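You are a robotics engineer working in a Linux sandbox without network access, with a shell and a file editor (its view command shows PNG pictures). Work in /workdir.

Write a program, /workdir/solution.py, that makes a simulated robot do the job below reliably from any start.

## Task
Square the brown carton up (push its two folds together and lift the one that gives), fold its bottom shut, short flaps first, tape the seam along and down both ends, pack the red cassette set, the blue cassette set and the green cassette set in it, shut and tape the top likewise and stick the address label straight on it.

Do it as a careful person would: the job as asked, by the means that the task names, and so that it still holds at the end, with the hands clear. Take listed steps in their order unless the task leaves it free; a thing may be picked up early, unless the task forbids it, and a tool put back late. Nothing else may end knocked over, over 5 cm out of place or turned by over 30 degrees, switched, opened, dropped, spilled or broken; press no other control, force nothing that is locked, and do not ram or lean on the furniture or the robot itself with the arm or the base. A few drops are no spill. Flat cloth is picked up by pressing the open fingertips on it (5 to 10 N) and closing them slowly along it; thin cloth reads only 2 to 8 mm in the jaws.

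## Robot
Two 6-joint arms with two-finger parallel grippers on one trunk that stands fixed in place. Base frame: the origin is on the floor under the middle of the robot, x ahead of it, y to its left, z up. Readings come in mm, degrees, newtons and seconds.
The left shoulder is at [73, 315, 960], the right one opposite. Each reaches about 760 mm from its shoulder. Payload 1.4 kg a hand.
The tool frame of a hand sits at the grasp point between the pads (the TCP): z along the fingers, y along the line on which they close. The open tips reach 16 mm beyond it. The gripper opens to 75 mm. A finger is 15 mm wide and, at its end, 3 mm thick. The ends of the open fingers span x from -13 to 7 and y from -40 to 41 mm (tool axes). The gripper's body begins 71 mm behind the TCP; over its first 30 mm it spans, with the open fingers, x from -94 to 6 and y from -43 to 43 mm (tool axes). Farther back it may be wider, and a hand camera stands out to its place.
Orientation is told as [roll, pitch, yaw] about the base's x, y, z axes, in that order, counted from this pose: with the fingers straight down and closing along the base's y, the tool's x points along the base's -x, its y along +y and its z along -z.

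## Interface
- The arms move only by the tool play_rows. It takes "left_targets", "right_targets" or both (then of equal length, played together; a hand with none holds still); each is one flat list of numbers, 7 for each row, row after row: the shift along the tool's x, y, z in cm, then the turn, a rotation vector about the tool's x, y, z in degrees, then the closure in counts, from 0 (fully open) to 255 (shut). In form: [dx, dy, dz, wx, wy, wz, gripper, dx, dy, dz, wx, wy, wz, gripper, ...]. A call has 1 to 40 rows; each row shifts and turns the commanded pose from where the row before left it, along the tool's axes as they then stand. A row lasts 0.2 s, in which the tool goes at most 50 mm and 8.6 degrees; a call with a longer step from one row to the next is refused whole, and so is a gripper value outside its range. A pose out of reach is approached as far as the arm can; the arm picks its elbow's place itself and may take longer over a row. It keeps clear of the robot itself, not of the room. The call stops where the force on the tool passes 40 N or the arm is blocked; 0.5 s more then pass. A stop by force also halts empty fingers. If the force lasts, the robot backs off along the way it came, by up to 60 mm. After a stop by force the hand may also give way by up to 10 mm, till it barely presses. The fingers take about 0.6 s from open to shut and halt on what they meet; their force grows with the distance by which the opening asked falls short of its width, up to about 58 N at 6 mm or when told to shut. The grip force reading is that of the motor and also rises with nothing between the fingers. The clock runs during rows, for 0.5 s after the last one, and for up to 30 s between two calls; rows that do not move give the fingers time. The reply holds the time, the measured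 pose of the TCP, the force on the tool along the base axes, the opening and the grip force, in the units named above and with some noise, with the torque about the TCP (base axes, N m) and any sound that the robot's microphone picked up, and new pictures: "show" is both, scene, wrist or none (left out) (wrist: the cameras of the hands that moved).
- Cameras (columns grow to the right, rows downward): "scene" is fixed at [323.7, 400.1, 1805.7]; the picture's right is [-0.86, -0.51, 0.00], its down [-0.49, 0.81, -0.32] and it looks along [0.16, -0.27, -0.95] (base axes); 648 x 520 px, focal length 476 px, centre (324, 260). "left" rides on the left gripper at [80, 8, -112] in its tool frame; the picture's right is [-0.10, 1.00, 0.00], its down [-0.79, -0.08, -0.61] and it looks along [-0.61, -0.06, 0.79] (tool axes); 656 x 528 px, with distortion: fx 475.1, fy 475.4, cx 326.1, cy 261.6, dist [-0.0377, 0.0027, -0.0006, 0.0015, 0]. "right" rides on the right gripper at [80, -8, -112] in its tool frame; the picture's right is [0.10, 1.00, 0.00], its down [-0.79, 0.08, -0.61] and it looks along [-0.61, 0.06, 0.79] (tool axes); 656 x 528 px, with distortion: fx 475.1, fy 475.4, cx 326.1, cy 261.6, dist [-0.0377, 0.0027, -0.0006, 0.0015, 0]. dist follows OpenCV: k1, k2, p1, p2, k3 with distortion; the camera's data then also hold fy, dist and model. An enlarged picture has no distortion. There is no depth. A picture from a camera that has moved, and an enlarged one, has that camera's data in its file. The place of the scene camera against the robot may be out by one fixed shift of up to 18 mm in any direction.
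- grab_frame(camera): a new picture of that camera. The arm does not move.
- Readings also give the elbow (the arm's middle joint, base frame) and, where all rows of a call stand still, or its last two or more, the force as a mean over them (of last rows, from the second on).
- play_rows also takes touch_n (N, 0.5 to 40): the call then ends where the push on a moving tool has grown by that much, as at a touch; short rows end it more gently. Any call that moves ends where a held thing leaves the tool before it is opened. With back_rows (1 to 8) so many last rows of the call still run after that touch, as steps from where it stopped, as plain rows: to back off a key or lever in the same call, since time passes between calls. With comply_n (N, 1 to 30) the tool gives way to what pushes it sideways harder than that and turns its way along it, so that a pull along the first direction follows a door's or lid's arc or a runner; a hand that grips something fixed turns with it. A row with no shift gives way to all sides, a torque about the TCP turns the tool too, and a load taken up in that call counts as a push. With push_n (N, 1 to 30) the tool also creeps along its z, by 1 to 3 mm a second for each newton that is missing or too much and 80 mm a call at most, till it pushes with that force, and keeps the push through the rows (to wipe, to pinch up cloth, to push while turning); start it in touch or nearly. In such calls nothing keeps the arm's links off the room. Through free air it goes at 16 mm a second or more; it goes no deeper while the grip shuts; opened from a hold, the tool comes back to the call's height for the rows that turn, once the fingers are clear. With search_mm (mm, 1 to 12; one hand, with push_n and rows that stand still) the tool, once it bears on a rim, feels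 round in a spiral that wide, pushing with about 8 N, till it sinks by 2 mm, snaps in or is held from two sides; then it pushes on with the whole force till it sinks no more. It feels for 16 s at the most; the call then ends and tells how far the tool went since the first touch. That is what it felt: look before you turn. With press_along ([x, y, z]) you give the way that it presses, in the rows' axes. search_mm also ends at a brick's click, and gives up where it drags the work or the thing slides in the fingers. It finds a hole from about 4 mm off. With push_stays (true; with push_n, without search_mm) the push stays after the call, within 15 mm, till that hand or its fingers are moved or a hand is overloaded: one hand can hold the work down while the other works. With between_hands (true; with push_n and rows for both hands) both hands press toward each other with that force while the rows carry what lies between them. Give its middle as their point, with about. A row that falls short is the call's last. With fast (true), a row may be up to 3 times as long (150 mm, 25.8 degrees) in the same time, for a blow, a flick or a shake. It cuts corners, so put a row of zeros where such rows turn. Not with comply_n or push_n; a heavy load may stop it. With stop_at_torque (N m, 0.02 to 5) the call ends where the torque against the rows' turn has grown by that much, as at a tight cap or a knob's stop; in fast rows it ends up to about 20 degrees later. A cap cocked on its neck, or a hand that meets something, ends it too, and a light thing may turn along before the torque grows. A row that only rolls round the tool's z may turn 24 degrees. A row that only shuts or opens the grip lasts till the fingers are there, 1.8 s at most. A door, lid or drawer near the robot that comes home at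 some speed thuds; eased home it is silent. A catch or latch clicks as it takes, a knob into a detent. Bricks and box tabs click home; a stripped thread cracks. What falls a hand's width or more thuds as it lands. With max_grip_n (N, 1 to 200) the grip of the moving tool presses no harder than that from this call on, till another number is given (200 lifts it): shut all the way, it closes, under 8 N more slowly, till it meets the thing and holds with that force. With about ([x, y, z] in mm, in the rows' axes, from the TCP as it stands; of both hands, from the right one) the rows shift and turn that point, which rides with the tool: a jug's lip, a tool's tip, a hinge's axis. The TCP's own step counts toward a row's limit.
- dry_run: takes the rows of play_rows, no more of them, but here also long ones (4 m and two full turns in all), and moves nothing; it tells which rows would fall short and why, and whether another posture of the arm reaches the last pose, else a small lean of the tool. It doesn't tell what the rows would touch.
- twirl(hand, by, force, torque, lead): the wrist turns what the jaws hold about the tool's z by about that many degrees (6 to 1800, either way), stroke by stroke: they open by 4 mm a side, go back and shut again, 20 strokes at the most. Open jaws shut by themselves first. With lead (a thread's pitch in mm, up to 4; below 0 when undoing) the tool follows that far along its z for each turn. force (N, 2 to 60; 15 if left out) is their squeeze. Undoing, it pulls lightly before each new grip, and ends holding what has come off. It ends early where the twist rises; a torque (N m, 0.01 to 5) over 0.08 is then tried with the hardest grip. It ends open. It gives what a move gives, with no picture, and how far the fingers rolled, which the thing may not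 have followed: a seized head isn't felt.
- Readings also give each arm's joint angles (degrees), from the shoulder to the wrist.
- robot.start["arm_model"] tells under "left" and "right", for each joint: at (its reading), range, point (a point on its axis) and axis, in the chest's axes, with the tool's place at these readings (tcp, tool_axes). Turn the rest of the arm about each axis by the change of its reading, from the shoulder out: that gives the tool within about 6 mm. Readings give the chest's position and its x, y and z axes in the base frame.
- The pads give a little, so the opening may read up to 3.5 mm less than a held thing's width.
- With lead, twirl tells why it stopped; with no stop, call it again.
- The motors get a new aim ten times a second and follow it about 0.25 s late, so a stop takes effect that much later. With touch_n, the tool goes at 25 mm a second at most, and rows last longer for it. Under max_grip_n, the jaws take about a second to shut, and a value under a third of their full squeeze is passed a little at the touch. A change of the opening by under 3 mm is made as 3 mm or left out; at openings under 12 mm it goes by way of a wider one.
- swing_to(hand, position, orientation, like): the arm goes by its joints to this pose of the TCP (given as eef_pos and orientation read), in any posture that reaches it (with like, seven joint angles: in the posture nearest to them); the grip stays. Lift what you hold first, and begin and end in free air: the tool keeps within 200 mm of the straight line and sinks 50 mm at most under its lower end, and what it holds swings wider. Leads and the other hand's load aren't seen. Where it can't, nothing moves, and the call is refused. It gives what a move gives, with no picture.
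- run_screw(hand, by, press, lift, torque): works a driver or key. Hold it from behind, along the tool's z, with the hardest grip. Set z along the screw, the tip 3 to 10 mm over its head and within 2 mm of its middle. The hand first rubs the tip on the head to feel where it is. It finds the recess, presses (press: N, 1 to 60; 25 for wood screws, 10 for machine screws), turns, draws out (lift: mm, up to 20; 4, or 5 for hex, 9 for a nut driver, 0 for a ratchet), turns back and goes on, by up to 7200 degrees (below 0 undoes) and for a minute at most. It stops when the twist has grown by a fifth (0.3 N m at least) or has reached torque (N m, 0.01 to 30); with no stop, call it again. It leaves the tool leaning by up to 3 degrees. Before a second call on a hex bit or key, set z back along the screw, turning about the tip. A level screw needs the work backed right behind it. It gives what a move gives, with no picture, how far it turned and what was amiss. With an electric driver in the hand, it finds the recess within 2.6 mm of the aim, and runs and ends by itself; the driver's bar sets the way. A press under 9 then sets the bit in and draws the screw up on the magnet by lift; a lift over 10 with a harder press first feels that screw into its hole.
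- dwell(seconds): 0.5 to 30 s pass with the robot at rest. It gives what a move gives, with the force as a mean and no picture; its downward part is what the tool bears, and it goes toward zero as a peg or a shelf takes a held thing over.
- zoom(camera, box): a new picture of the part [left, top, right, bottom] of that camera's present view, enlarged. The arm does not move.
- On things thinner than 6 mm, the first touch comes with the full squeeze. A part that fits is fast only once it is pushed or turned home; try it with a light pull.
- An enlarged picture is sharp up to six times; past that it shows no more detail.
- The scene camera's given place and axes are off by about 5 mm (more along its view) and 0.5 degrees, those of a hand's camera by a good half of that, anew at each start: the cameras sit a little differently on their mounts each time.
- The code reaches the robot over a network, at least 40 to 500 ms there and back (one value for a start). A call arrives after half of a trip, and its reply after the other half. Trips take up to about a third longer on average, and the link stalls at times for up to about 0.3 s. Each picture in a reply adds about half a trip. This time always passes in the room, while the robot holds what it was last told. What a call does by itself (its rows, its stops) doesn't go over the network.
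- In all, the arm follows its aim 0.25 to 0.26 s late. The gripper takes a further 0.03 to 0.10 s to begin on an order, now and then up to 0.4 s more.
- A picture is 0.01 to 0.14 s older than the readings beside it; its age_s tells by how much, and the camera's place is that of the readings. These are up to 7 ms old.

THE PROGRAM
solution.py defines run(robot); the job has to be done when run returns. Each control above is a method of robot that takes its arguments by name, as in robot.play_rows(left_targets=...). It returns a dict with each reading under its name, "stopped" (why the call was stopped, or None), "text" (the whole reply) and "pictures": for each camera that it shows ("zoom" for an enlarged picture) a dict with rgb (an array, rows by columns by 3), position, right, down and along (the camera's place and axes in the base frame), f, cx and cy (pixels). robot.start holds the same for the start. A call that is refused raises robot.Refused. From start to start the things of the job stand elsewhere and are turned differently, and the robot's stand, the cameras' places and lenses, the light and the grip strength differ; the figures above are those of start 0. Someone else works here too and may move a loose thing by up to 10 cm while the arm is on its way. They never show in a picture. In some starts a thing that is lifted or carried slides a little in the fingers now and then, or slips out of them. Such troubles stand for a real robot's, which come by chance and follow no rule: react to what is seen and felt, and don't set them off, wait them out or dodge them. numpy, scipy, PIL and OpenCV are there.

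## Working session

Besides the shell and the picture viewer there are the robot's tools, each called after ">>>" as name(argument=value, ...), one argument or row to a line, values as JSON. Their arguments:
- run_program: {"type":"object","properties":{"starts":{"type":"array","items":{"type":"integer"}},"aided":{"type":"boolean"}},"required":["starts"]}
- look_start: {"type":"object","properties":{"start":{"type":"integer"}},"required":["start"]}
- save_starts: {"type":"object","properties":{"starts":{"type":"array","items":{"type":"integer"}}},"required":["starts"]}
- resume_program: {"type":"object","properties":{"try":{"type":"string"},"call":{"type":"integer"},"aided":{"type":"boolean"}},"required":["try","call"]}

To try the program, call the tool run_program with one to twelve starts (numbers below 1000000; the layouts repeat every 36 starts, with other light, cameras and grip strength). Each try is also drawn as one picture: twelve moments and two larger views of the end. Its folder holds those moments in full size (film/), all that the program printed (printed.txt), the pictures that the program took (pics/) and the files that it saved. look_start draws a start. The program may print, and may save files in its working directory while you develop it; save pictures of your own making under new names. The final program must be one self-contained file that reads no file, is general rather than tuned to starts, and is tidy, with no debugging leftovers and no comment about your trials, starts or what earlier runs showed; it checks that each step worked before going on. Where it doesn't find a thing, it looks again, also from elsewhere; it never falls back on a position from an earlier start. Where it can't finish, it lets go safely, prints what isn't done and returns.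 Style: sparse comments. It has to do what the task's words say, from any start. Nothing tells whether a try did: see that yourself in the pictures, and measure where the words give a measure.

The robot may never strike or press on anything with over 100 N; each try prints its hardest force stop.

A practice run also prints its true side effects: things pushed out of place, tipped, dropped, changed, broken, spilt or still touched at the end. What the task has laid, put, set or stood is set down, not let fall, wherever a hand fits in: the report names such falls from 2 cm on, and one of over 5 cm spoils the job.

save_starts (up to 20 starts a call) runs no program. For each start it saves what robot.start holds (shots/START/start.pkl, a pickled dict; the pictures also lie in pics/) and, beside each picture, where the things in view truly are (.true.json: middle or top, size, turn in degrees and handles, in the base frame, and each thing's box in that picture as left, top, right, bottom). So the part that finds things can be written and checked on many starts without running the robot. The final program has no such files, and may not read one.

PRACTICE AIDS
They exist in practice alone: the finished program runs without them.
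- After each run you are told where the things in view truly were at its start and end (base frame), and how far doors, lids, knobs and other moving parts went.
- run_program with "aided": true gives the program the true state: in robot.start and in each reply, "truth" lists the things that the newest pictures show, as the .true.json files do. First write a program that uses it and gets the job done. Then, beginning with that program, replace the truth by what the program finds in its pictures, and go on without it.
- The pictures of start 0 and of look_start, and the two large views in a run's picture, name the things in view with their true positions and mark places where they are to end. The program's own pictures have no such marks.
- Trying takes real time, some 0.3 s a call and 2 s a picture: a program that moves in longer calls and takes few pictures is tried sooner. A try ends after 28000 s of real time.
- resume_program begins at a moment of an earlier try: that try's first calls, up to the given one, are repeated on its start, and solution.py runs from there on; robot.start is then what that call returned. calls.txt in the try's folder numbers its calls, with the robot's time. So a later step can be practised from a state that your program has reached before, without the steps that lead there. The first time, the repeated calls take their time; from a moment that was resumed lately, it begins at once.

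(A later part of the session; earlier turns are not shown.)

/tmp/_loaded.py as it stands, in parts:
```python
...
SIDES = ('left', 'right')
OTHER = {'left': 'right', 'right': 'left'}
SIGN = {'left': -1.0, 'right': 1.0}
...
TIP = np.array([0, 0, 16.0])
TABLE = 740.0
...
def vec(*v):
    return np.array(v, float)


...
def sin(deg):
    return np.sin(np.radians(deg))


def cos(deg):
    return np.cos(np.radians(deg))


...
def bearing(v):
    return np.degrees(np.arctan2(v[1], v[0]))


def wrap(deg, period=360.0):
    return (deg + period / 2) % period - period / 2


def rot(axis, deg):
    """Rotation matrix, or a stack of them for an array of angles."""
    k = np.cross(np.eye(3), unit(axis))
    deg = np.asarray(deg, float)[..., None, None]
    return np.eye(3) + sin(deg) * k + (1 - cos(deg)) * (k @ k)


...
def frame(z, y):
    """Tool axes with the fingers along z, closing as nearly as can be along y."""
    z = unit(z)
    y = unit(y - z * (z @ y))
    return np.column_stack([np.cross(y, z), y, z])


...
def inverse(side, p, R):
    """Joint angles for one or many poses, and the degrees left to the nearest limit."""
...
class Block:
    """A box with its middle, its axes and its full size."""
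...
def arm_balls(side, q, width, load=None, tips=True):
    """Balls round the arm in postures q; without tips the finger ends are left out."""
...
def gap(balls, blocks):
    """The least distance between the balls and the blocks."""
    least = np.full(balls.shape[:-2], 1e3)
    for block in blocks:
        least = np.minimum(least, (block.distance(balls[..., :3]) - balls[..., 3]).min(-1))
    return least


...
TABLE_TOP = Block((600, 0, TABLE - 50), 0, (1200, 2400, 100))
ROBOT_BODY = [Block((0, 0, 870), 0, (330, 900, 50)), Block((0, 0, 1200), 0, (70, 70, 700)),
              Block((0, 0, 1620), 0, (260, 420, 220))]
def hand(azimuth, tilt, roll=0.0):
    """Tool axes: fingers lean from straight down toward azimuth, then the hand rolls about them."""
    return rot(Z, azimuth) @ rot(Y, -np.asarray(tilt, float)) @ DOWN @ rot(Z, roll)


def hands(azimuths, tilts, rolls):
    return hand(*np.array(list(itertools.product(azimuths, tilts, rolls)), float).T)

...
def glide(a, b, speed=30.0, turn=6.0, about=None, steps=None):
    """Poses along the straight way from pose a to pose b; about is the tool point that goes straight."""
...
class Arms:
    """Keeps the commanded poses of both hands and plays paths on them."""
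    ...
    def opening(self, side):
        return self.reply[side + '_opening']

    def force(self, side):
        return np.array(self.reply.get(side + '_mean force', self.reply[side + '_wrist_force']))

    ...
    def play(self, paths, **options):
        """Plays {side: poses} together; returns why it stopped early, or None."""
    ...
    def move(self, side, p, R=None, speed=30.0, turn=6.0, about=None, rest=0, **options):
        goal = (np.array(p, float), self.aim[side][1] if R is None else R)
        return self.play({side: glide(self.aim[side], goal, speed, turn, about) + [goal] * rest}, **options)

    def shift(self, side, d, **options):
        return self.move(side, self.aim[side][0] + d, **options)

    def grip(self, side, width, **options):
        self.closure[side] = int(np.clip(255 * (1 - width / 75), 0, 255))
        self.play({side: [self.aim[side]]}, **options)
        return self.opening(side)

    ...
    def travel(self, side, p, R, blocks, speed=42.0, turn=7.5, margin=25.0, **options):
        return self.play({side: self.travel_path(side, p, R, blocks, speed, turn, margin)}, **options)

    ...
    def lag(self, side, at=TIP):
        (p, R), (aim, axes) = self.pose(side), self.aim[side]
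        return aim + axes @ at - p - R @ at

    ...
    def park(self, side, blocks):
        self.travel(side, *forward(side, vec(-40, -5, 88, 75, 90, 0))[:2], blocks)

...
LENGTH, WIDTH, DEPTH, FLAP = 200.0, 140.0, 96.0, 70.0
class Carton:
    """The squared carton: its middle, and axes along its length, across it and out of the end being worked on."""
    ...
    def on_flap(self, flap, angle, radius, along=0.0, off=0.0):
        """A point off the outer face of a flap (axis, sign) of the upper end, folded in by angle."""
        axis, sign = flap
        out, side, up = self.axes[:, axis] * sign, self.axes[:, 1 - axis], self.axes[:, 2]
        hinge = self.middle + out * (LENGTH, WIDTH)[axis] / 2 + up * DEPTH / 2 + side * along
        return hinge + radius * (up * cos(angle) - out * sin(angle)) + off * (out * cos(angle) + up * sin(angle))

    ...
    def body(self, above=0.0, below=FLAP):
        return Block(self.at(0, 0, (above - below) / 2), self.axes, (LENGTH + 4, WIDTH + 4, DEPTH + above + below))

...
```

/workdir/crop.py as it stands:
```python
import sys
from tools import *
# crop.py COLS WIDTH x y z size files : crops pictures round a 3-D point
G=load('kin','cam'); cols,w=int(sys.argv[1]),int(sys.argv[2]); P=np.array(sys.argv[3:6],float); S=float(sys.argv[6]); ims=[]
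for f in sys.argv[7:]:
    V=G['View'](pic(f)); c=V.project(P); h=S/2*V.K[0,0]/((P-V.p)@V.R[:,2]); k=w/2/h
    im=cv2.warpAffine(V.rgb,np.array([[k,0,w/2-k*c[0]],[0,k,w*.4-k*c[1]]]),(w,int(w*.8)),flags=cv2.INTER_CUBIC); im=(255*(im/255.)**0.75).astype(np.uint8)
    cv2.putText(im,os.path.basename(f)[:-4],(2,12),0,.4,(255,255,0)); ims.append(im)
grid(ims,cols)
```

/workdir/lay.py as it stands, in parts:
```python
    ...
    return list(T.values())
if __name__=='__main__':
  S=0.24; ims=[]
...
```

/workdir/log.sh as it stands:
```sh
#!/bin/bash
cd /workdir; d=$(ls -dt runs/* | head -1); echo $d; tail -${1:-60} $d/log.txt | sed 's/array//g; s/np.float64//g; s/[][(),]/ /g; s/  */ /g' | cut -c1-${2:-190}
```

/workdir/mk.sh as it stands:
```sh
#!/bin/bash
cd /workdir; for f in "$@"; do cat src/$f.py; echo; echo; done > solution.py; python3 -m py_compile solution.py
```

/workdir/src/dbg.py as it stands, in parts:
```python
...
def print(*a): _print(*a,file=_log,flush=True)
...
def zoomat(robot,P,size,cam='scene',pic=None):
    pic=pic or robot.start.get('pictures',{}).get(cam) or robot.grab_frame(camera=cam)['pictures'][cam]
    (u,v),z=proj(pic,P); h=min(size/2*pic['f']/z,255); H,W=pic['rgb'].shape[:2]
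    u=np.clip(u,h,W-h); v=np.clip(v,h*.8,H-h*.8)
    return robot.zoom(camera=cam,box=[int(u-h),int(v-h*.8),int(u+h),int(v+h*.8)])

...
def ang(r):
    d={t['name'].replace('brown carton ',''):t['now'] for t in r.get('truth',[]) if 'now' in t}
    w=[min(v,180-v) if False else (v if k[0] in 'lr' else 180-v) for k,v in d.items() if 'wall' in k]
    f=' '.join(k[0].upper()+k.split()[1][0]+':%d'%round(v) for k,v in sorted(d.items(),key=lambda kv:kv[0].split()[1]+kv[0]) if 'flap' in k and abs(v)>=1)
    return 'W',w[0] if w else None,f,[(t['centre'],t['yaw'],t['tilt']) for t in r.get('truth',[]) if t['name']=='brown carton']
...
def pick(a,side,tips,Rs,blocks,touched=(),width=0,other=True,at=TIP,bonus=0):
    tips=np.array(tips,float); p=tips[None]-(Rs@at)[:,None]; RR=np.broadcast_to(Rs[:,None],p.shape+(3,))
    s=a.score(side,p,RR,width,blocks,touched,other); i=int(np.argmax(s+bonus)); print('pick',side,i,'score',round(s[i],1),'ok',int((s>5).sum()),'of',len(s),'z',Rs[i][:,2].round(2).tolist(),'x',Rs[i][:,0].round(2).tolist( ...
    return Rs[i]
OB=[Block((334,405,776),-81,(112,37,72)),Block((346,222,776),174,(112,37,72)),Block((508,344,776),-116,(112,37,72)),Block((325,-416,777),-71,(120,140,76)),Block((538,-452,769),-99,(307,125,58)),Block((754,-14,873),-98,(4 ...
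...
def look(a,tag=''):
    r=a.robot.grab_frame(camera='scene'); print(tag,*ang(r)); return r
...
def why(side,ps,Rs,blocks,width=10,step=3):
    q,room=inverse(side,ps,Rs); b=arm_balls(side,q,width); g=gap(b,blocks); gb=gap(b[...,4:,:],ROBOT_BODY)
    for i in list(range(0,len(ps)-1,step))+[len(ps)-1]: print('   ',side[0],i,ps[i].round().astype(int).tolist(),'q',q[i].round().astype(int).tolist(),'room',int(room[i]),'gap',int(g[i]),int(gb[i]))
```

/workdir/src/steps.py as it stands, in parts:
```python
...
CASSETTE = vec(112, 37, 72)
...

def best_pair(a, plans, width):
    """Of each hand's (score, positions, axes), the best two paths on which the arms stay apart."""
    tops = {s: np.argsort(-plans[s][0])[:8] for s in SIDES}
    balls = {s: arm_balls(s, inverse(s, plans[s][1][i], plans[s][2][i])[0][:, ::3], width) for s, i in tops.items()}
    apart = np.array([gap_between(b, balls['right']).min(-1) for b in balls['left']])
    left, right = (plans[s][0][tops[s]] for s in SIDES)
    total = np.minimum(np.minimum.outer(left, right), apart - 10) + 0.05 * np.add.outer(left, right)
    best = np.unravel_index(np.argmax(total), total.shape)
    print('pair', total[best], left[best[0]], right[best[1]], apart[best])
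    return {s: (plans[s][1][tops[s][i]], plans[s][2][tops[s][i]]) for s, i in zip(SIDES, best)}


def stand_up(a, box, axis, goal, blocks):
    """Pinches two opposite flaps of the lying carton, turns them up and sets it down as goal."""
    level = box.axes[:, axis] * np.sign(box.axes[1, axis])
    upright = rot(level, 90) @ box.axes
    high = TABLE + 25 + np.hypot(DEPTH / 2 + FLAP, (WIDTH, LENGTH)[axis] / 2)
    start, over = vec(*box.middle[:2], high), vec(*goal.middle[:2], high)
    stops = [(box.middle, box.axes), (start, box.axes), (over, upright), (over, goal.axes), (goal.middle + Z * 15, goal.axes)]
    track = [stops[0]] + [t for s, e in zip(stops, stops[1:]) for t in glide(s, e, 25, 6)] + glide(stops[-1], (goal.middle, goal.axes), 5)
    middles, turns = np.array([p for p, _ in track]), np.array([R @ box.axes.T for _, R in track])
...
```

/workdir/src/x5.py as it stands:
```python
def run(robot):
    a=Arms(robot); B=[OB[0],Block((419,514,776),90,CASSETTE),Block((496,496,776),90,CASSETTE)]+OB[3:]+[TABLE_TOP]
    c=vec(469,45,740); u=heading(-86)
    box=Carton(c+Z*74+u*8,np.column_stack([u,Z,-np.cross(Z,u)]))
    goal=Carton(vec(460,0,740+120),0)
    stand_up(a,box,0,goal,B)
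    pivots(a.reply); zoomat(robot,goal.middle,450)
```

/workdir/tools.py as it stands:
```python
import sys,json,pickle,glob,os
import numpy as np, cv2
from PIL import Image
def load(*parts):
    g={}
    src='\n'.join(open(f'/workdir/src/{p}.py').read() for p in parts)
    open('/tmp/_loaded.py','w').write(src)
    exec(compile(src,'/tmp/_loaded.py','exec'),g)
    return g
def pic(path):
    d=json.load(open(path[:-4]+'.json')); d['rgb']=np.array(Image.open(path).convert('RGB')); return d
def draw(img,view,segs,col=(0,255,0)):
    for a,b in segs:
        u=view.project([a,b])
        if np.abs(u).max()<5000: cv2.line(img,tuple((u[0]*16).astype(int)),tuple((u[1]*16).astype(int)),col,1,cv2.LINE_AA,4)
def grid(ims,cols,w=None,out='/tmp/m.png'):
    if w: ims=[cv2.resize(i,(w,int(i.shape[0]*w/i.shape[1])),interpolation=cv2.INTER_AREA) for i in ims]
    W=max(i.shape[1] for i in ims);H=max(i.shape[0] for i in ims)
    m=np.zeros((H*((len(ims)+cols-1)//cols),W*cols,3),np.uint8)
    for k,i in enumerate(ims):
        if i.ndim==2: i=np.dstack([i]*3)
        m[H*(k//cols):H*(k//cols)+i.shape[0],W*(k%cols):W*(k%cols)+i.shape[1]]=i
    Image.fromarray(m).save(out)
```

```bash
cd /workdir; python3 - <<'E'
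s=open('/workdir/src/steps.py').read()
s=s[:s.index('def stand_up')]+'''def stand_up(a, box, spot, blocks):
    """Pinches the upper bottom flap of the lying carton, turns it up and sets the carton down lengthwise at spot."""
    level = box.axes[:, 0] * np.sign(box.axes[1, 0])
    flap, flaps = (1, np.sign(box.axes[2, 1])), [(i, s) for i in (0, 1) for s in (1, -1)]
    options = []
    for side, bend in itertools.product(SIDES, (25, 35)):
        swing = wrap(bearing(level) + 90 * SIGN[side] - 90, 180) * -1 - 0
        swing = -wrap(bearing(level) - 90, 180) - 90 * SIGN[side]
        track = []
        for t in np.linspace(0, 1, 25):
            pitch, on = 90 * min(1, 1.6 * t), np.clip(1.5 * t - 0.4, 0, 1)
            middle = box.middle + (spot - box.middle) * on
            middle[2] = TABLE + 74 * cos(pitch) + 120 * sin(pitch) + 25 * min(1, 4 * t)
            track.append((Carton(middle, rot(Z, swing * on) @ rot(level, pitch) @ box.axes), min(0, pitch - bend)))
        ps, Rs = [], []
        for along, lean, flip in itertools.product((-50, -25, 0, 25, 50), range(-50, 51, 10), (1, -1)):
            ps.append([c.on_flap(flap, b, 44, along) for c, b in track])
            Rs.append([c.flap(flap, b).axes @ rot(X, 180 + lean) @ rot(Z, 90 * flip) for c, b in track])
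        ps, Rs = np.array(ps), np.array(Rs)
        near = ps[:, :1] - np.outer((0, 30, 60), (1, 1, 1)) * Rs[:, :1, :, 2]
        score = np.minimum(a.score(side, ps[:, ::2], Rs[:, ::2], 10, blocks, other=False),
                           a.score(side, near, np.repeat(Rs[:, :1], 3, 1), 75, blocks + [box.flap(f, 0) for f in flaps if f != flap], other=False) + 3)
        best = np.argmax(score)
        print(side, bend, score[best], np.unravel_index(best, (5, 11, 2)), (score > 5).sum())
        options.append((score[best], side, ps[best], Rs[best], track[-1][0]))
    _, side, ps, Rs, goal = max(options, key=lambda o: o[0])
    why(side, ps, Rs, blocks)
    around = blocks + [box.body(FLAP, FLAP)]
    a.park(OTHER[side], around)
    a.closure[side] = 0
    a.travel(side, ps[0] - Rs[0][:, 2] * 70, Rs[0], around)
    a.move(side, ps[0], Rs[0], speed=15)
    a.grip(side, 0, max_grip_n=30, show='scene')
    print('pinch', *ang(a.reply), a.opening(side), a.lag(side), a.force(side))
    for i in range(0, 24, 8):
        a.play({side: [t for j in range(i, i + 8) for t in glide((ps[j], Rs[j]), (ps[j + 1], Rs[j + 1]))]}, show='scene')
        print('turn', *ang(a.reply), a.lag(side), a.force(side))
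    for i in range(3):
        a.shift(side, -Z * 9, speed=5, show='scene')
        print('lower', *ang(a.reply), a.lag(side), a.force(side))
    a.grip(side, 40)
    a.shift(side, -a.aim[side][1][:, 2] * 60, show='scene')
    print('down', *ang(a.reply))
'''
s=s.replace("        swing = wrap(bearing(level) + 90 * SIGN[side] - 90, 180) * -1 - 0\n","")
open('/workdir/src/steps.py','w').write(s)
E
sed -i 's/stand_up(a,box,0,goal,B)/stand_up(a,box,goal.middle,B)/' src/x5.py
./mk.sh kin space motion box steps dbg x5; time python3 fake.py 13 2>&1 | tail -3; head -14 log.txt | sed 's/np.int64//g'
```

```text
left 25 15.0 ((0), (7), (0)) 14
left 35 15.0 ((0), (7), (0)) 16
right 25 15.0 ((1), (1), (1)) 13
right 35 15.0 ((1), (0), (1)) 14
    l 0 [378, 81, 903] q [53, 10, 151, -43, 122, -65] room 24 gap 148 64
    l 3 [402, 82, 960] q [49, 0, 143, -26, 118, -68] room 32 gap 205 125
    l 6 [433, 85, 1006] q [42, -2, 122, 5, 108, -64] room 52 gap 217 181
    l 9 [455, 79, 1021] q [39, 13, 90, 39, 106, -45] room 49 gap 196 182
    l 12 [470, 87, 1011] q [33, 28, 64, 62, 98, -28] room 24 gap 182 205
    l 15 [471, 103, 977] q [25, 34, 61, 66, 85, -14] room 21 gap 144 238
    l 18 [445, 94, 977] q [28, 28, 70, 62, 92, 4] room 25 gap 164 214
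    l 21 [420, 79, 977] q [32, 26, 74, 63, 98, 24] room 25 gap 187 192
    l 24 [410, 70, 977] q [35, 25, 74, 64, 101, 33] room 23 gap 194 185
pinch 0 9 74.9 [-0. -0.  0.] [ 0.5 -0.5 -0.2]
real	0m3.945s
user	0m3.793s
sys	0m0.139s
```

>>> resume_program(
  try="032_start13",
  call=78,
  aided=true,
)

```text
start 13: the program ran to its end; ended at 150 s after 13 calls; force stops 0; side effects: none; picture: runs/034_start13/film.png
truly, at the start (base frame, mm): brown carton middle [487.0, 71.0, 742.0], turned -88.0 degrees; cassette set middle [334.0, 405.0, 776.0], turned -81.0 degrees; brown carton inside top [444.0, 70.0, 813.0], turned -88.0 degrees; cassette set middle [346.0, 212.0, 776.0], turned 174.0 degrees; cassette set middle [508.0, 344.0, 776.0], turned -116.0 degrees; address label middle [305.0, -424.0, 815.0], turned -71.0 degrees; brown carton back bottom flap middle [408.0, -72.0, 751.0], turned to 0.0 degrees (shut 90.0, open 0.0); brown carton front bottom flap middle [403.0, 68.0, 742.0], turned to 0.0 degrees (shut 90.0, open 0.0); brown carton left bottom flap middle [406.0, 98.0, 748.0], turned to 0.0 degrees (shut 90.0, open 0.0); brown carton back wall middle [492.0, -68.0, 751.0], turned to 178.0 degrees (shut 90.0, open 0.0); brown carton left wall middle [485.0, 102.0, 748.0], turned to 2.0 degrees (shut 90.0, open 0.0); brown carton back top flap middle [576.0, -65.0, 751.0], turned to 0.0 degrees (shut 90.0, open 0.0); brown carton front top flap middle [570.0, 75.0, 742.0], turned to 0.0 degrees (shut 90.0, open 0.0); brown carton left top flap middle [565.0, 105.0, 748.0], turned to 0.0 degrees (shut 90.0, open 0.0); label feeder middle [330.0, -416.0, 777.0], turned -71.0 degrees
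truly, at the end (base frame, mm): brown carton middle [428.0, -57.0, 859.0], turned 0.0 degrees; cassette set middle [334.0, 405.0, 776.0], turned -81.0 degrees; cassette set middle [419.0, 514.0, 776.0], turned -90.0 degrees; cassette set middle [496.0, 496.0, 776.0], turned -91.0 degrees; address label middle [305.0, -424.0, 815.0], turned -71.0 degrees; brown carton left bottom flap middle [350.0, 12.0, 939.0], turned to 0.1 degrees (shut 90.0, open 0.0); brown carton back bottom flap middle [477.0, 81.0, 943.0], turned to -4.2 degrees (shut 90.0, open 0.0); brown carton front bottom flap middle [428.0, -57.0, 943.0], turned to -0.0 degrees (shut 90.0, open 0.0); brown carton left wall middle [350.0, 12.0, 859.0], turned to 69.7 degrees (shut 90.0, open 0.0); brown carton back wall middle [477.0, 78.0, 859.0], turned to 110.3 degrees (shut 90.0, open 0.0); brown carton right bottom flap middle [554.0, 10.0, 939.0], turned to 0.0 degrees (shut 90.0, open 0.0); brown carton right wall middle [554.0, 10.0, 859.0], turned to 69.7 degrees (shut 90.0, open 0.0); brown carton left top flap middle [350.0, 12.0, 779.0], turned to 0.0 degrees (shut 90.0, open 0.0); brown carton back top flap middle [477.0, 78.0, 775.0], turned to 0.0 degrees (shut 90.0, open 0.0); brown carton front top flap middle [428.0, -56.0, 775.0], turned to 1.7 degrees (shut 90.0, open 0.0); brown carton right top flap middle [554.0, 10.0, 779.0], turned to -0.0 degrees (shut 90.0, open 0.0)
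truly, parts that move: brown carton back bottom flap turns from 90 (shut) to 0 (open) degrees: 0 at the start, -20.1 to 0 on the way, -4.2 at the end; brown carton front bottom flap turns from 90 (shut) to 0 (open) degrees: 0 at the start, 0 to 1.5 on the way, -0 at the end; brown carton left bottom flap turns from 90 (shut) to 0 (open) degrees: 0 at the start, 0 to 0.2 on the way, 0.1 at the end; brown carton back wall turns from 90 (shut) to 0 (open) degrees: 178 at the start, 45 to 178 on the way, 110.3 at the end; brown carton left wall turns from 90 (shut) to 0 (open) degrees: 2 at the start, 2 to 135 on the way, 69.7 at the end; brown carton back top flap turns from 90 (shut) to 0 (open) degrees: 0 at the start, 0 to 0 on the way, 0 at the end; brown carton front top flap turns from 90 (shut) to 0 (open) degrees: 0 at the start, 0 to 3.5 on the way, 1.7 at the end; brown carton left top flap turns from 90 (shut) to 0 (open) degrees: 0 at the start, 0 to 0 on the way, 0 at the end
```

```bash
cd /workdir; ./log.sh 22 200; d=$(ls -dt runs/* | head -1); python3 crop.py 4 450 470 30 860 600 $(ls $d/pics/*scene.png | tail -8); tail -3 $d/calls.txt
```

```text
runs/034_start13
 l 15 471 103 977 q 25 34 61 66 85 -14 room 21 gap 144 238
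 l 18 445 94 977 q 28 28 70 62 92 4 room 25 gap 164 214
 l 21 420 79 977 q 32 26 74 63 98 24 room 25 gap 187 192
 l 24 410 70 977 q 35 25 74 64 101 33 room 23 gap 194 185
pinch W 77.6 Bb:-20 Ft:4 464.0 49.0 745.0 -87.0 4 2.8 -3.7 3.6 -9.9 0.2 -0.1 0.3 
turn W 77.6 Bb:-6 Ft:1 414.0 49.0 844.0 -80.0 45 1.2 -1.2 2.3 -1. 0.8 -1.6 
turn W 77.6 Bb:-7 Ft:1 406.0 -19.0 870.0 -35.0 85 1. -2.8 2.6 3.5 -1.3 -0.3 
turn W 77.6 Bb:-7 Ft:1 434.0 -56.0 866.0 -1.0 82 1. -0.9 0.7 -0.9 0.6 -1.8 
lower W 74.1 Bb:-6 Ft:1 431.0 -54.0 862.0 -1.0 83 -1.2 -1. -0.5 0.8 -1. 1. 
lower W 71.2 Bb:-3 Ft:2 430.0 -55.0 861.0 0.0 86 -3.7 -1.2 -1.8 0.9 -0.1 2.3 
lower W 69.8 Ft:3 429.0 -57.0 861.0 0.0 89 -4.4 -0.2 -3.5 0.9 0.4 2.6 
down W 69.7 Bb:-4 Ft:2 428.0 -57.0 859.0 0.0 90 
 left bottom flap c 350.0 12.0 939.0 piv 350.0 12.0 903.0 ax 0.35 0.94 0.0 0.1
 back bottom flap c 477.0 81.0 943.0 piv 477.0 78.0 907.0 ax 1.0 0.0 0.0 -4.2
 front bottom flap c 428.0 -57.0 943.0 piv 428.0 -57.0 907.0 ax -1.0 0.0 0.0 -0.0
 left wall c 350.0 12.0 859.0 piv 377.0 77.0 859.0 ax 0.0 0.0 1.0 69.7
 back wall c 477.0 78.0 859.0 piv 577.0 76.0 859.0 ax 0.0 0.0 1.0 110.3
 right bottom flap c 554.0 10.0 939.0 piv 554.0 10.0 903.0 ax -0.35 -0.94 0.0 0.0
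 right wall c 554.0 10.0 859.0 piv 528.0 -55.0 859.0 ax 0.0 0.0 1.0 69.7
 left top flap c 350.0 12.0 779.0 piv 350.0 12.0 815.0 ax -0.35 -0.94 0.0 0.0
 back top flap c 477.0 78.0 775.0 piv 477.0 78.0 811.0 ax -1.0 0.0 0.0 0.0
 front top flap c 428.0 -56.0 775.0 piv 428.0 -57.0 811.0 ax 1.0 0.0 0.0 1.7
89 148.2 s play_rows
90 149.4 s play_rows
91 149.5 s zoom
```

```bash
cd /workdir
cat > src/x5.py <<'E'
def run(robot):
    a=Arms(robot); B=[OB[0],Block((419,514,776),90,CASSETTE),Block((496,496,776),90,CASSETTE)]+OB[3:]+[TABLE_TOP]
    M=vec(452,10,859); box=Carton(M,0); BB=B+[Block(M,0,(260,150,240))]
    R=hand(0,25,0)
    P=lambda th,s: M+Z*94-SIGN[s]*vec(70*cos(th),70*sin(th)+2,0)
    for s in SIDES:
        a.closure[s]=100; a.travel(s,P(70,s)-R[:,2]*65,R,BB)
    def to(ths,cl,tag,back=0):
        a.play({s:[(P(t,s)-R[:,2]*back,R,cl) for t in ths] for s in SIDES},max_grip_n=30,show='scene'); print(tag,*ang(a.reply),[(a.lag(s),a.force(s)) for s in SIDES])
    a.play({s:glide(a.aim[s],(P(70,s),R),15) for s in SIDES})
    to([70],255,'pinch'); to(np.arange(75,141,5),255,'over'); to(np.arange(135,89,-5),255,'back'); to([90],0,'open')
    to([84],0,'open'); to([84],255,'pinch'); to(np.arange(90,141,5),255,'over'); robot.dwell(seconds=20); to(np.arange(135,89,-5),255,'back'); to([90],0,'open')
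    robot.dwell(seconds=10); look(a,'later')
    a.play({s:glide(a.aim[s],(a.aim[s][0]-R[:,2]*65,R),15) for s in SIDES},show='scene'); print(*ang(a.reply))
E
./mk.sh kin space motion box steps dbg x5; python3 fake.py 13 2>&1 | tail -3
```

```text
(no output)
```

>>> resume_program(
  try="034_start13",
  call=91,
  aided=true,
)

```text
start 13: the program ran to its end; ended at 213 s after 16 calls; force stops 0; side effects: none; picture: runs/035_start13/film.png
truly, at the start (base frame, mm): brown carton middle [487.0, 71.0, 742.0], turned -88.0 degrees; cassette set middle [334.0, 405.0, 776.0], turned -81.0 degrees; brown carton inside top [444.0, 70.0, 813.0], turned -88.0 degrees; cassette set middle [346.0, 212.0, 776.0], turned 174.0 degrees; cassette set middle [508.0, 344.0, 776.0], turned -116.0 degrees; address label middle [305.0, -424.0, 815.0], turned -71.0 degrees; brown carton back bottom flap middle [408.0, -72.0, 751.0], turned to 0.0 degrees (shut 90.0, open 0.0); brown carton front bottom flap middle [403.0, 68.0, 742.0], turned to 0.0 degrees (shut 90.0, open 0.0); brown carton left bottom flap middle [406.0, 98.0, 748.0], turned to 0.0 degrees (shut 90.0, open 0.0); brown carton back wall middle [492.0, -68.0, 751.0], turned to 178.0 degrees (shut 90.0, open 0.0); brown carton left wall middle [485.0, 102.0, 748.0], turned to 2.0 degrees (shut 90.0, open 0.0); brown carton back top flap middle [576.0, -65.0, 751.0], turned to 0.0 degrees (shut 90.0, open 0.0); brown carton front top flap middle [570.0, 75.0, 742.0], turned to 0.0 degrees (shut 90.0, open 0.0); brown carton left top flap middle [565.0, 105.0, 748.0], turned to 0.0 degrees (shut 90.0, open 0.0); label feeder middle [330.0, -416.0, 777.0], turned -71.0 degrees
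truly, at the end (base frame, mm): brown carton middle [469.0, -61.0, 859.0], turned 0.0 degrees; cassette set middle [334.0, 405.0, 776.0], turned -81.0 degrees; brown carton inside top [469.0, 11.0, 901.0], turned 0.0 degrees; cassette set middle [419.0, 514.0, 776.0], turned -90.0 degrees; cassette set middle [496.0, 496.0, 776.0], turned -91.0 degrees; address label middle [305.0, -424.0, 815.0], turned -71.0 degrees; brown carton back bottom flap middle [462.0, 85.0, 943.0], turned to -4.2 degrees (shut 90.0, open 0.0); brown carton front bottom flap middle [469.0, -60.0, 943.0], turned to 1.4 degrees (shut 90.0, open 0.0); brown carton left bottom flap middle [364.0, 11.0, 939.0], turned to 0.1 degrees (shut 90.0, open 0.0); brown carton back wall middle [462.0, 83.0, 859.0], turned to 87.2 degrees (shut 90.0, open 0.0); brown carton right bottom flap middle [567.0, 11.0, 939.0], turned to -0.0 degrees (shut 90.0, open 0.0); brown carton left wall middle [364.0, 11.0, 859.0], turned to 92.8 degrees (shut 90.0, open 0.0); brown carton right wall middle [567.0, 11.0, 859.0], turned to 92.8 degrees (shut 90.0, open 0.0); brown carton back top flap middle [462.0, 82.0, 775.0], turned to 0.3 degrees (shut 90.0, open 0.0); brown carton front top flap middle [469.0, -60.0, 775.0], turned to 1.5 degrees (shut 90.0, open 0.0); brown carton left top flap middle [364.0, 11.0, 779.0], turned to 0.0 degrees (shut 90.0, open 0.0)
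truly, parts that move: brown carton back bottom flap turns from 90 (shut) to 0 (open) degrees: 0 at the start, -20.1 to 0 on the way, -4.2 at the end; brown carton front bottom flap turns from 90 (shut) to 0 (open) degrees: 0 at the start, 0 to 2.2 on the way, 1.4 at the end; brown carton left bottom flap turns from 90 (shut) to 0 (open) degrees: 0 at the start, 0 to 0.2 on the way, 0.1 at the end; brown carton back wall turns from 90 (shut) to 0 (open) degrees: 178 at the start, 45 to 178 on the way, 87.2 at the end; brown carton left wall turns from 90 (shut) to 0 (open) degrees: 2 at the start, 2 to 135 on the way, 92.8 at the end; brown carton back top flap turns from 90 (shut) to 0 (open) degrees: 0 at the start, 0 to 0.3 on the way, 0.3 at the end; brown carton front top flap turns from 90 (shut) to 0 (open) degrees: 0 at the start, 0 to 3.5 on the way, 1.5 at the end; brown carton left top flap turns from 90 (shut) to 0 (open) degrees: 0 at the start, 0 to 0 on the way, 0 at the end
```

```bash
cd /workdir; ./log.sh 22 200; d=$(ls -dt runs/* | head -1); tail -3 $d/calls.txt
```

```text
runs/035_start13
pinch W 72.6 Bb:-2 Fb:1 Ft:1 431.0 -61.0 859.0 -1.0 90 0.7 4.8 -0. 0.6 -1. 1.5 -3.3 -4.5 -2.2 -0. 0.3 0.5 
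over W 134.5 Bb:-1 Fb:2 501.0 -43.0 859.0 0.0 90 -3.6 3.8 -0.3 1.4 0. 0.7 2.3 -0.7 -1.9 -4.4 -1.8 -0.3 
back W 92.4 Bb:-3 Fb:1 Ft:2 460.0 -63.0 860.0 0.0 89 -3.7 4.7 -2.4 -2. 0.9 0.1 -7. -7.2 -3.5 3.3 1.1 3. 
open W 91.2 Bb:-4 Ft:1 459.0 -63.0 859.0 0.0 90 0.7 -0.1 0.4 -0.8 0.2 -0.2 -7.1 -7.3 -3. 0.5 0.3 -0.3 
open W 91.2 Bb:-4 Ft:1 459.0 -63.0 859.0 0.0 90 1.6 0.3 -1.7 -0.6 1.2 -0.2 -0.6 0.4 1. 2.5 1.9 0.6 
pinch W 89.4 Bb:-2 Fb:2 459.0 -64.0 859.0 0.0 90 0.1 4. -1.1 -0.6 -0.2 -0.1 -1.7 -4.9 -0.6 0.4 0.7 0.2 
over W 135.0 Bb:-2 Fb:2 512.0 -42.0 859.0 1.0 90 -8.3 4.8 -2.1 4.7 -2.5 0.1 5.4 -1.1 -0.5 -6.6 -1.9 -0.1 
back W 93.3 Bb:-3 Fb:2 Ft:2 468.0 -63.0 860.0 0.0 89 -5.5 5.1 -4.2 -2. 0.2 -0.7 -1.6 -6.4 -1.5 2.2 2.1 2.4 
open W 92.8 Bb:-4 Fb:1 Ft:2 469.0 -61.0 859.0 0.0 90 1.5 -0.7 -1.2 -0.4 0. -0.1 -0.2 0.4 0.9 1.6 1.4 0.6 
later W 92.8 Bb:-4 Fb:1 Ft:2 469.0 -61.0 859.0 0.0 90 
W 92.8 Bb:-4 Fb:1 Ft:2 469.0 -61.0 859.0 0.0 90 
105 211.0 s dwell
106 211.1 s grab_frame
107 212.7 s play_rows
```

```bash
cd /workdir
cat > src/box.py <<'E'
LENGTH, WIDTH, DEPTH, FLAP = 200.0, 140.0, 96.0, 72.0
SHORT, LONG = [(0, 1), (0, -1)], [(1, 1), (1, -1)]


class Carton:
    """The squared carton: its middle, and axes along its length, across it and out of the end being worked on."""

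    def __init__(self, middle, axes):
        self.middle = np.array(middle, float)
        self.axes = rot(Z, axes) if np.isscalar(axes) else axes

    def at(self, *local):
        return self.middle + self.axes @ vec(*local)

    def flap_axes(self, flap, angle):
        """Outward, along the crease and toward the free edge, for a flap (axis, sign) folded in by angle."""
        out, up = self.axes[:, flap[0]] * flap[1], self.axes[:, 2]
        crease = np.cross(up, out)
        return rot(crease, -np.asarray(angle, float)) @ np.column_stack([out, crease, up])

    def on_flap(self, flap, angle, radius, along=0.0, off=0.0):
        axis, sign = flap
        hinge = self.middle + self.axes[:, axis] * sign * ((LENGTH, WIDTH)[axis] / 2 + 2) + self.axes[:, 2] * (44, 48)[axis]
        local = np.stack(np.broadcast_arrays(off, along, radius), -1)[..., None]
        return hinge + (self.flap_axes(flap, angle) @ local)[..., 0]

    def flap(self, flap, angle=0.0):
        size = 4, (WIDTH, LENGTH)[flap[0]], FLAP
        return Block(self.on_flap(flap, angle, FLAP / 2)[..., None, :], self.flap_axes(flap, angle), size)

    def body(self, above=0.0, below=FLAP):
        return Block(self.at(0, 0, (above - below) / 2), self.axes, (LENGTH + 8, WIDTH + 8, DEPTH + above + below))

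    def walls(self):
        return [Block(self.on_flap(f, 0, -60), self.flap_axes(f, 0), (4, (WIDTH, LENGTH)[f[0]], 120)) for f in SHORT + LONG]
E
sed -i 's/Rs.append(\[c.flap(flap, b).axes @ rot(X, 180 + lean) @ rot(Z, 90 \* flip)/Rs.append([c.flap_axes(flap, b) @ rot(X, 180 + lean) @ rot(Z, 90 * flip)/' src/steps.py
cat > src/x5.py <<'E'
HANDS=hands(range(-180,180,30),(10,20,30,40),range(-180,180,30))
def run(robot):
    a=Arms(robot); B=[OB[0],Block((419,514,776),90,CASSETTE),Block((496,496,776),90,CASSETTE)]+OB[3:]+[TABLE_TOP]
    box=Carton((465.5,11,859),0)
    R=a.aim['right'][1]; p=box.on_flap((1,-1),0,46,30)
    a.shift('left',Z*15); a.park('left',B+[box.body(FLAP)])
    a.move('right',p-R[:,2]*65); a.move('right',p,speed=15); a.grip('right',0,max_grip_n=30)
    f=(0,-1); an=np.array([0,30,60,90,120,135.])
    T=lambda t,off=5: box.on_flap(f,t,52,0,off)
    R=pick(a,'left',T(an),HANDS,B+[box.flap(g) for g in SHORT+LONG if g!=f]+box.walls(),[box.flap(f,an)])
    a.closure['left']=255
    a.travel('left',T(0,25)+Z*40-R@TIP,R,B+[box.body(FLAP)]); a.move('left',T(0,25)-R@TIP)
    last=-10
    for t in(30,60,92,70,50,30,0,92,110,90,70,50,30,125,140,110,90,70,40):
        a.play({'left':[(T(x)-R@TIP,R) for x in np.linspace(last,t,int(abs(t-last)/12)+2)[1:]]},show='scene'); last=t
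        print(t,*ang(a.reply),a.lag('left'),a.force('left'))
    zoomat(robot,box.middle,400)
E
./mk.sh kin space motion box steps dbg x5; python3 fake.py 13 2>&1 | tail -3; head -1 log.txt
```

```text
!!REACH call 3 right (np.float64(-39.32155732298406), 7, array([ 496.,  -62., 1018.]), array([ 26.,  60.,  14., 106.,  90.,  26.]))
!!REACH call 4 right (np.float64(-36.137869574141575), 0, array([ 496.,  -61., 1005.]), array([ 26.,  61.,  14., 105.,  90.,  26.]))
!!REACH call 5 right (np.float64(-24.541541584155937), 0, array([496., -61., 953.]), array([ 26.,  66.,  14., 100.,  90.,  26.]))
pick left 283 score 2.5 ok 0 of 576 z [0.56, -0.32, -0.77] x [-0.32, 0.76, -0.56]
```

```bash
cd /workdir; sed -i "s/R=a.aim\['right'\]\[1\]; p=box/R=hand(0,25,0); p=box/" src/x5.py; ./mk.sh kin space motion box steps dbg x5; python3 fake.py 13 2>&1 | tail -3; head -1 log.txt
```

```text
!!REACH call 3 right (np.float64(-27.334209197371536), 6, array([ 468.,  -61., 1012.]), array([ 28.,  59.,  14., 107.,  90.,  27.]))
!!REACH call 4 right (np.float64(-26.481537984133354), 0, array([ 474.,  -61., 1000.]), array([ 27.,  60.,  14., 106.,  90.,  27.]))
!!REACH call 5 right (np.float64(-24.541541584155937), 0, array([496., -61., 953.]), array([ 26.,  66.,  14., 100.,  90.,  26.]))
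pick left 283 score 2.5 ok 0 of 576 z [0.56, -0.32, -0.77] x [-0.32, 0.76, -0.56]
```

>>> resume_program(
  try="035_start13",
  call=107,
  aided=true,
)

```text
start 13: the program ran to its end; ended at 253 s after 27 calls; force stops 0; side effects: post carton front bottom is still touched; picture: runs/036_start13/film.png
truly, at the start (base frame, mm): brown carton middle [487.0, 71.0, 742.0], turned -88.0 degrees; cassette set middle [334.0, 405.0, 776.0], turned -81.0 degrees; brown carton inside top [444.0, 70.0, 813.0], turned -88.0 degrees; cassette set middle [346.0, 212.0, 776.0], turned 174.0 degrees; cassette set middle [508.0, 344.0, 776.0], turned -116.0 degrees; address label middle [305.0, -424.0, 815.0], turned -71.0 degrees; brown carton back bottom flap middle [408.0, -72.0, 751.0], turned to 0.0 degrees (shut 90.0, open 0.0); brown carton front bottom flap middle [403.0, 68.0, 742.0], turned to 0.0 degrees (shut 90.0, open 0.0); brown carton left bottom flap middle [406.0, 98.0, 748.0], turned to 0.0 degrees (shut 90.0, open 0.0); brown carton back wall middle [492.0, -68.0, 751.0], turned to 178.0 degrees (shut 90.0, open 0.0); brown carton left wall middle [485.0, 102.0, 748.0], turned to 2.0 degrees (shut 90.0, open 0.0); brown carton back top flap middle [576.0, -65.0, 751.0], turned to 0.0 degrees (shut 90.0, open 0.0); brown carton front top flap middle [570.0, 75.0, 742.0], turned to 0.0 degrees (shut 90.0, open 0.0); brown carton left top flap middle [565.0, 105.0, 748.0], turned to 0.0 degrees (shut 90.0, open 0.0); label feeder middle [330.0, -416.0, 777.0], turned -71.0 degrees
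truly, at the end (base frame, mm): brown carton middle [471.0, -73.0, 859.0], turned 0.0 degrees; cassette set middle [334.0, 405.0, 776.0], turned -81.0 degrees; brown carton inside top [471.0, -1.0, 901.0], turned 0.0 degrees; cassette set middle [419.0, 514.0, 776.0], turned -90.0 degrees; cassette set middle [496.0, 496.0, 776.0], turned -91.0 degrees; brown carton front bottom flap middle [471.0, -71.0, 943.0], turned to 2.3 degrees (shut 90.0, open 0.0); brown carton left bottom flap middle [407.0, -11.0, 939.0], turned to 1.2 degrees (shut 90.0, open 0.0); brown carton left wall middle [407.0, -10.0, 859.0], turned to 57.5 degrees (shut 90.0, open 0.0); brown carton right bottom flap middle [610.0, -13.0, 940.0], turned to -0.0 degrees (shut 90.0, open 0.0); brown carton back bottom flap middle [546.0, 52.0, 943.0], turned to -4.2 degrees (shut 90.0, open 0.0); brown carton right wall middle [610.0, -13.0, 860.0], turned to 57.5 degrees (shut 90.0, open 0.0); brown carton back wall middle [546.0, 49.0, 859.0], turned to 122.5 degrees (shut 90.0, open 0.0); brown carton left top flap middle [407.0, -11.0, 779.0], turned to 0.0 degrees (shut 90.0, open 0.0); brown carton front top flap middle [471.0, -72.0, 776.0], turned to 1.2 degrees (shut 90.0, open 0.0); brown carton right top flap middle [610.0, -13.0, 780.0], turned to -0.0 degrees (shut 90.0, open 0.0); brown carton back top flap middle [546.0, 49.0, 775.0], turned to -0.1 degrees (shut 90.0, open 0.0)
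truly, parts that move: brown carton back bottom flap turns from 90 (shut) to 0 (open) degrees: 0 at the start, -4.3 to 0 on the way, -4.2 at the end; brown carton front bottom flap turns from 90 (shut) to 0 (open) degrees: 0 at the start, 0 to 2.3 on the way, 2.3 at the end; brown carton left bottom flap turns from 90 (shut) to 0 (open) degrees: 0 at the start, 0 to 2.1 on the way, 1.2 at the end; brown carton back wall turns from 90 (shut) to 0 (open) degrees: 178 at the start, 45 to 178 on the way, 122.5 at the end; brown carton left wall turns from 90 (shut) to 0 (open) degrees: 2 at the start, 2 to 135 on the way, 57.5 at the end; brown carton back top flap turns from 90 (shut) to 0 (open) degrees: 0 at the start, -0.2 to 0.4 on the way, -0.1 at the end; brown carton front top flap turns from 90 (shut) to 0 (open) degrees: 0 at the start, 0 to 2.2 on the way, 1.2 at the end; brown carton left top flap turns from 90 (shut) to 0 (open) degrees: 0 at the start, 0 to 0 on the way, 0 at the end
```

```bash
cd /workdir; ./log.sh 22 200; d=$(ls -dt runs/* | head -1); tail -3 $d/calls.txt
```

```text
runs/036_start13
pick left 235 score 1.8 ok 0 of 576 z 0.32 -0.56 -0.77 x 0.1 0.82 -0.56 
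30 W 78.0 Bb:-4 Fb:2 Lb:2 Ft:1 469.0 -70.0 859.0 0.0 90 2.6 -1.2 0.5 -2.3 0.3 -1. 
60 W 66.6 Bb:-4 Fb:2 Lb:2 Ft:1 469.0 -70.0 859.0 0.0 90 5.7 -2.1 1.8 -2.1 0.9 -0.1 
92 W 59.6 Bb:-4 Fb:2 Lb:1 Ft:1 470.0 -71.0 859.0 0.0 90 3.2 -0.7 -0.1 -0.3 0.6 1.3 
70 W 59.6 Bb:-4 Fb:2 Lb:1 Ft:1 470.0 -71.0 859.0 0.0 90 0.7 -0.2 1.6 -0.4 -0.5 -1.2 
50 W 59.6 Bb:-4 Fb:2 Lb:1 Ft:1 470.0 -71.0 859.0 0.0 90 -0.9 0.3 0.7 0.6 1. -0.7 
30 W 59.6 Bb:-4 Fb:2 Lb:1 Ft:1 470.0 -71.0 859.0 0.0 90 -0.1 0.7 -0.2 1.5 -1.2 0.9 
0 W 59.7 Bb:-4 Fb:2 Lb:1 Ft:1 470.0 -71.0 859.0 0.0 90 -0.9 1.2 0.2 0.9 -1.6 0.7 
92 W 58.9 Bb:-4 Fb:2 Lb:1 Ft:1 470.0 -72.0 859.0 0.0 90 1.4 -2. -1.1 -0.5 -0.7 1. 
110 W 58.1 Bb:-4 Fb:2 Lb:1 Ft:1 471.0 -72.0 859.0 0.0 90 0.3 0.5 -3.2 -1.4 1.3 1.8 
90 W 58.1 Bb:-4 Fb:2 Lb:1 Ft:1 471.0 -72.0 859.0 0.0 90 -0.1 0.3 1.2 -0.7 0.6 -1.4 
70 W 58.1 Bb:-4 Fb:2 Lb:1 Ft:1 471.0 -72.0 859.0 0.0 90 -1.2 1.3 0.9 0.3 0.7 -0.8 
50 W 58.1 Bb:-4 Fb:2 Lb:1 Ft:1 471.0 -72.0 859.0 0.0 90 -1.6 0.5 -0.7 1.7 -0.6 -0.2 
30 W 58.2 Bb:-4 Fb:2 Lb:1 Ft:1 471.0 -72.0 859.0 0.0 90 -2. 2. -0.9 0.9 -1.4 0.7 
125 W 57.5 Bb:-4 Fb:2 Lb:1 Ft:1 471.0 -73.0 859.0 0.0 90 -0.6 -1.1 -1.7 0.3 0.3 0.4 
140 W 57.6 Bb:-4 Fb:2 Lb:1 Ft:1 471.0 -73.0 859.0 0.0 90 -1. -0.9 -0.7 -0.3 -0.5 0.4 
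110 W 57.4 Bb:-4 Fb:2 Lb:1 Ft:1 471.0 -73.0 859.0 0.0 90 0.8 -0.4 1.2 -0.1 -0.2 -0.1 
90 W 57.4 Bb:-4 Fb:2 Lb:1 Ft:1 471.0 -73.0 859.0 0.0 90 -1.5 -1.1 -0.1 1.3 -0.6 -1.9 
70 W 57.4 Bb:-4 Fb:2 Lb:1 Ft:1 471.0 -73.0 859.0 0.0 90 -0.6 -0.3 0.3 0.3 0.8 -0.4 
40 W 57.5 Bb:-4 Fb:2 Lb:1 Ft:1 471.0 -73.0 859.0 0.0 90 -0.9 1.3 -0.5 2.1 -0.9 0.5 
132 251.9 s play_rows
133 253.2 s play_rows
134 253.3 s zoom
```

```bash
cd /workdir
cat > t1.py <<'E'
from tools import *
G=load('kin','space','motion','box'); globals().update({k:v for k,v in G.items() if not k.startswith('__')})
def sc(side,p,R,width,blocks,touched=(),load=None):
    q,room=inverse(side,p,R); s=np.minimum(room.min(-1),20); ok=s>0
    if ok.any():
        b=arm_balls(side,q[ok],width,load)
        s[ok]=np.minimum.reduce([s[ok],gap(b,blocks).min(-1),gap(b[...,4:,:],ROBOT_BODY).min(-1),gap(arm_balls(side,q[ok],width,tips=False),touched).min(-1)+6])
    return s
# gun frame: origin roller centre, x toward nose, y toward the roll, z away from the plate
def gun_grip(u,tau,flip): return vec(u-142,36,0),frame(vec(sin(tau),0,-cos(tau)),Y*flip)
def gun_pose(box,s,h,gam):
    t=-box.axes[:,0]; g=np.column_stack([-t,Z,np.cross(-t,Z)]); return box.at(-s,0,48+h),g@rot(Z,-gam)
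if __name__=='__main__':
  H=hands(range(-180,180,30),(10,20,30,40),range(-180,180,30)); an=np.array([0,45,90,110.])
  for yaw in(0,-20,-40,-60):
   for x in(400,450,500):
    out=[]
    for y in(-50,0,60):
        r=[]
        for top in(859,788):
          box=Carton((x,y,top),yaw)
          P=[gun_pose(box,*k) for k in((-116,-35,80),(-116,12,80),(0,16,65),(116,12,45),(116,-40,45),(116,-40,30))]
          gs=[gun_grip(u,t,f) for u in(-50,) for t in(-30,0,20,40,55) for f in(1,-1)]
          ps=np.array([[p+A@g[0] for p,A in P] for g in gs]); Rs=np.array([[A@g[1] for p,A in P] for g in gs])
          s=sc('right',ps,Rs,24,[TABLE_TOP]); r.append('%d/%d'%(s.max(),s.argmax()))
        box=Carton((x,y,859),yaw)
        for side,f in(('left',(0,-1)),('right',(0,1))):
            T=box.on_flap(f,an,55,0,5); p=T-(H@TIP)[:,None]
            r.append('%d'%sc(side,p,np.repeat(H[:,None],4,1),0,[box.flap(g) for g in LONG],[box.flap(f,an)]).max())
        out.append(' '.join(r).ljust(24))
    print(yaw,x,*out)
E
python3 t1.py
```

```text
0 400 3/5 -2/7 20 20           -2/3 -3/5 20 20          0/3 -3/7 20 10          
0 450 -2/4 -7/8 20 19          0/3 -2/5 20 6            10/3 2/5 20 7           
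0 500 0/3 -6/4 20 3            2/3 -5/4 20 2            -5/3 -9/3 20 4          
-20 400 -6/3 -18/3 20 15         -4/3 -8/3 20 13          0/7 -3/9 20 12          
-20 450 9/5 0/5 20 13            18/3 0/5 20 12           20/3 -8/5 20 8          
-20 500 12/3 13/5 18 8           19/3 13/5 20 8           20/3 13/5 20 3          
-40 400 -9/3 -13/3 20 18         -13/9 -17/3 20 15        -12/3 -14/3 20 12       
-40 450 20/3 10/7 20 15          20/3 6/9 20 12           20/3 2/3 20 7           
-40 500 20/3 20/5 18 9           20/3 20/5 20 5           20/3 20/5 20 4          
-60 400 17/3 5/3 20 15           9/3 5/3 20 15            10/3 5/3 20 15          
-60 450 20/3 20/5 20 15          20/3 20/5 20 15          20/3 6/3 20 13          
-60 500 20/3 20/5 20 15          20/3 20/5 20 13          20/3 10/3 20 4          
```

```bash
cd /workdir; cat >> src/steps.py <<'E'


def sheared(box, angle, sign):
    """Middle of the long wall on the side sign when the walls meet at angle."""
    return box.at(sign * 70 * cos(angle), sign * (70 * sin(angle) + 2), 0)


def square_and_place(a, box, angle, goal, blocks, far=140):
    """Pinches both long flaps, shears the tube past square and back, and slides it to goal."""
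    way = glide((box.middle, box.axes), (goal.middle, goal.axes), 20, 5)
    angles = [*np.arange(angle + 5, far, 5), far, *np.arange(far - 5, 89, -5)] if far else []
    track = [(box, angle)] + [(Carton(*w), angle) for w in way] + [(goal, t) for t in angles]
    plans = {}
    for side in SIDES:
        grips = [(vec(along, 0, 94), frame(vec(sin(t), 0, -cos(t)), Y * s))
                 for along in (-50, -25, 0, 25, 50) for t in range(-10, 51, 10) for s in (1, -1)]
        ps = np.array([[sheared(c, t, -SIGN[side]) + c.axes @ p for c, t in track] for p, _ in grips])
        Rs = np.array([[c.axes @ R for c, _ in track] for _, R in grips])
        near = ps[:, :1] - np.outer((0, 30, 60), (1, 1, 1)) * Rs[:, :1, :, 2]
        score = np.minimum(a.score(side, ps[:, ::2], Rs[:, ::2], 10, blocks, other=False),
                           a.score(side, near, np.repeat(Rs[:, :1], 3, 1), 50, blocks + [box.flap(f) for f in SHORT], other=False))
        plans[side] = score - [abs(p[0]) / 50 for p, _ in grips], ps, Rs
    plans = best_pair(a, plans, 10)
    for side, (ps, Rs) in plans.items():
        a.closure[side] = 85
        a.travel(side, ps[0] - Rs[0][:, 2] * 65, Rs[0], blocks + [box.body(FLAP)])
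    a.play({s: glide(a.aim[s], (ps[0], Rs[0]), 15) + [(ps[0], Rs[0], 255)] for s, (ps, Rs) in plans.items()}, max_grip_n=30)
    a.play({s: list(zip(ps, Rs)) for s, (ps, Rs) in plans.items()})
    a.play({s: [(ps[-1], Rs[-1], 130)] + glide(a.aim[s], (ps[-1] - Rs[-1][:, 2] * 65, Rs[-1]), 15) for s, (ps, Rs) in plans.items()}, show='scene')
    print('placed', *ang(a.reply))


POKES = hands(range(-180, 180, 30), (10, 20, 30, 40), range(-180, 180, 30))


def fold_plans(a, box, flaps, angles, radius, blocks):
    plans = {}
    for side, flap in flaps.items():
        ps = box.on_flap(flap, angles, radius, 0, 5) - (POKES @ TIP)[:, None]
        Rs = np.repeat(POKES[:, None], len(angles), 1)
        plans[side] = a.score(side, ps, Rs, 0, blocks, [box.flap(flap, angles)], other=False), ps, Rs
    return {s: Rs[0] for s, (_, Rs) in best_pair(a, plans, 0, 40).items()}
E
sed -i 's/def best_pair(a, plans, width):/def best_pair(a, plans, width, count=8):/; s/np.argsort(-plans\[s\]\[0\])\[:8\]/np.argsort(-plans[s][0])[:count]/; s/\[0\]\[:, ::3\], width) for s, i in tops/[0][:, ::-max(1, plans[s][1].shape[1] \/\/ 6)], width) for s, i in tops/' src/steps.py
cat > src/x5.py <<'E'
def run(robot):
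    a=Arms(robot); B=[OB[0],Block((419,514,776),90,CASSETTE),Block((496,496,776),90,CASSETTE)]+OB[3:]+[TABLE_TOP]
    box=Carton((470,-30,859),-35)
    square_and_place(a,Carton((465.5,11,859),0),92,box,B,far=0)
    fl={'left':(0,-1),'right':(0,1)}
    Rs=fold_plans(a,box,fl,np.array([0,30,60,90,120,135.]),55,B+[box.flap(g) for g in LONG]+box.walls())
    T=lambda s,t,off=5: box.on_flap(fl[s],t,55,0,off)-Rs[s]@TIP
    for s in SIDES:
        a.closure[s]=255; a.travel(s,T(s,0,25)+Z*40,Rs[s],B+[box.body(FLAP)])
    a.play({s:glide(a.aim[s],(T(s,0,25),Rs[s])) for s in SIDES})
    last=-15
    for t in(30,60,95,70,50,30,0,110,90,70,50,125,140,110,90,70,40):
        a.play({s:[(T(s,x),Rs[s]) for x in np.linspace(last,t,int(abs(t-last)/10)+2)[1:]] for s in SIDES},show='scene'); last=t
        print(t,*ang(a.reply),*[(a.lag(s).round(),a.force(s).round()) for s in SIDES])
    zoomat(robot,box.middle,400)
E
./mk.sh kin space motion box steps dbg x5; python3 fake.py 13 2>&1 | tail -3; grep pair log.txt
```

```text
  File "solution.py", line 329, in travel_path
    raise Trouble(f'the {side} arm cannot get to its place')
Trouble: the left arm cannot get to its place
pair 16.5 15.0 15.0 27.03836691784288
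pair 1.2386654337264227 1.0678134824206515 2.3492255436947698 12.104651816479148
```

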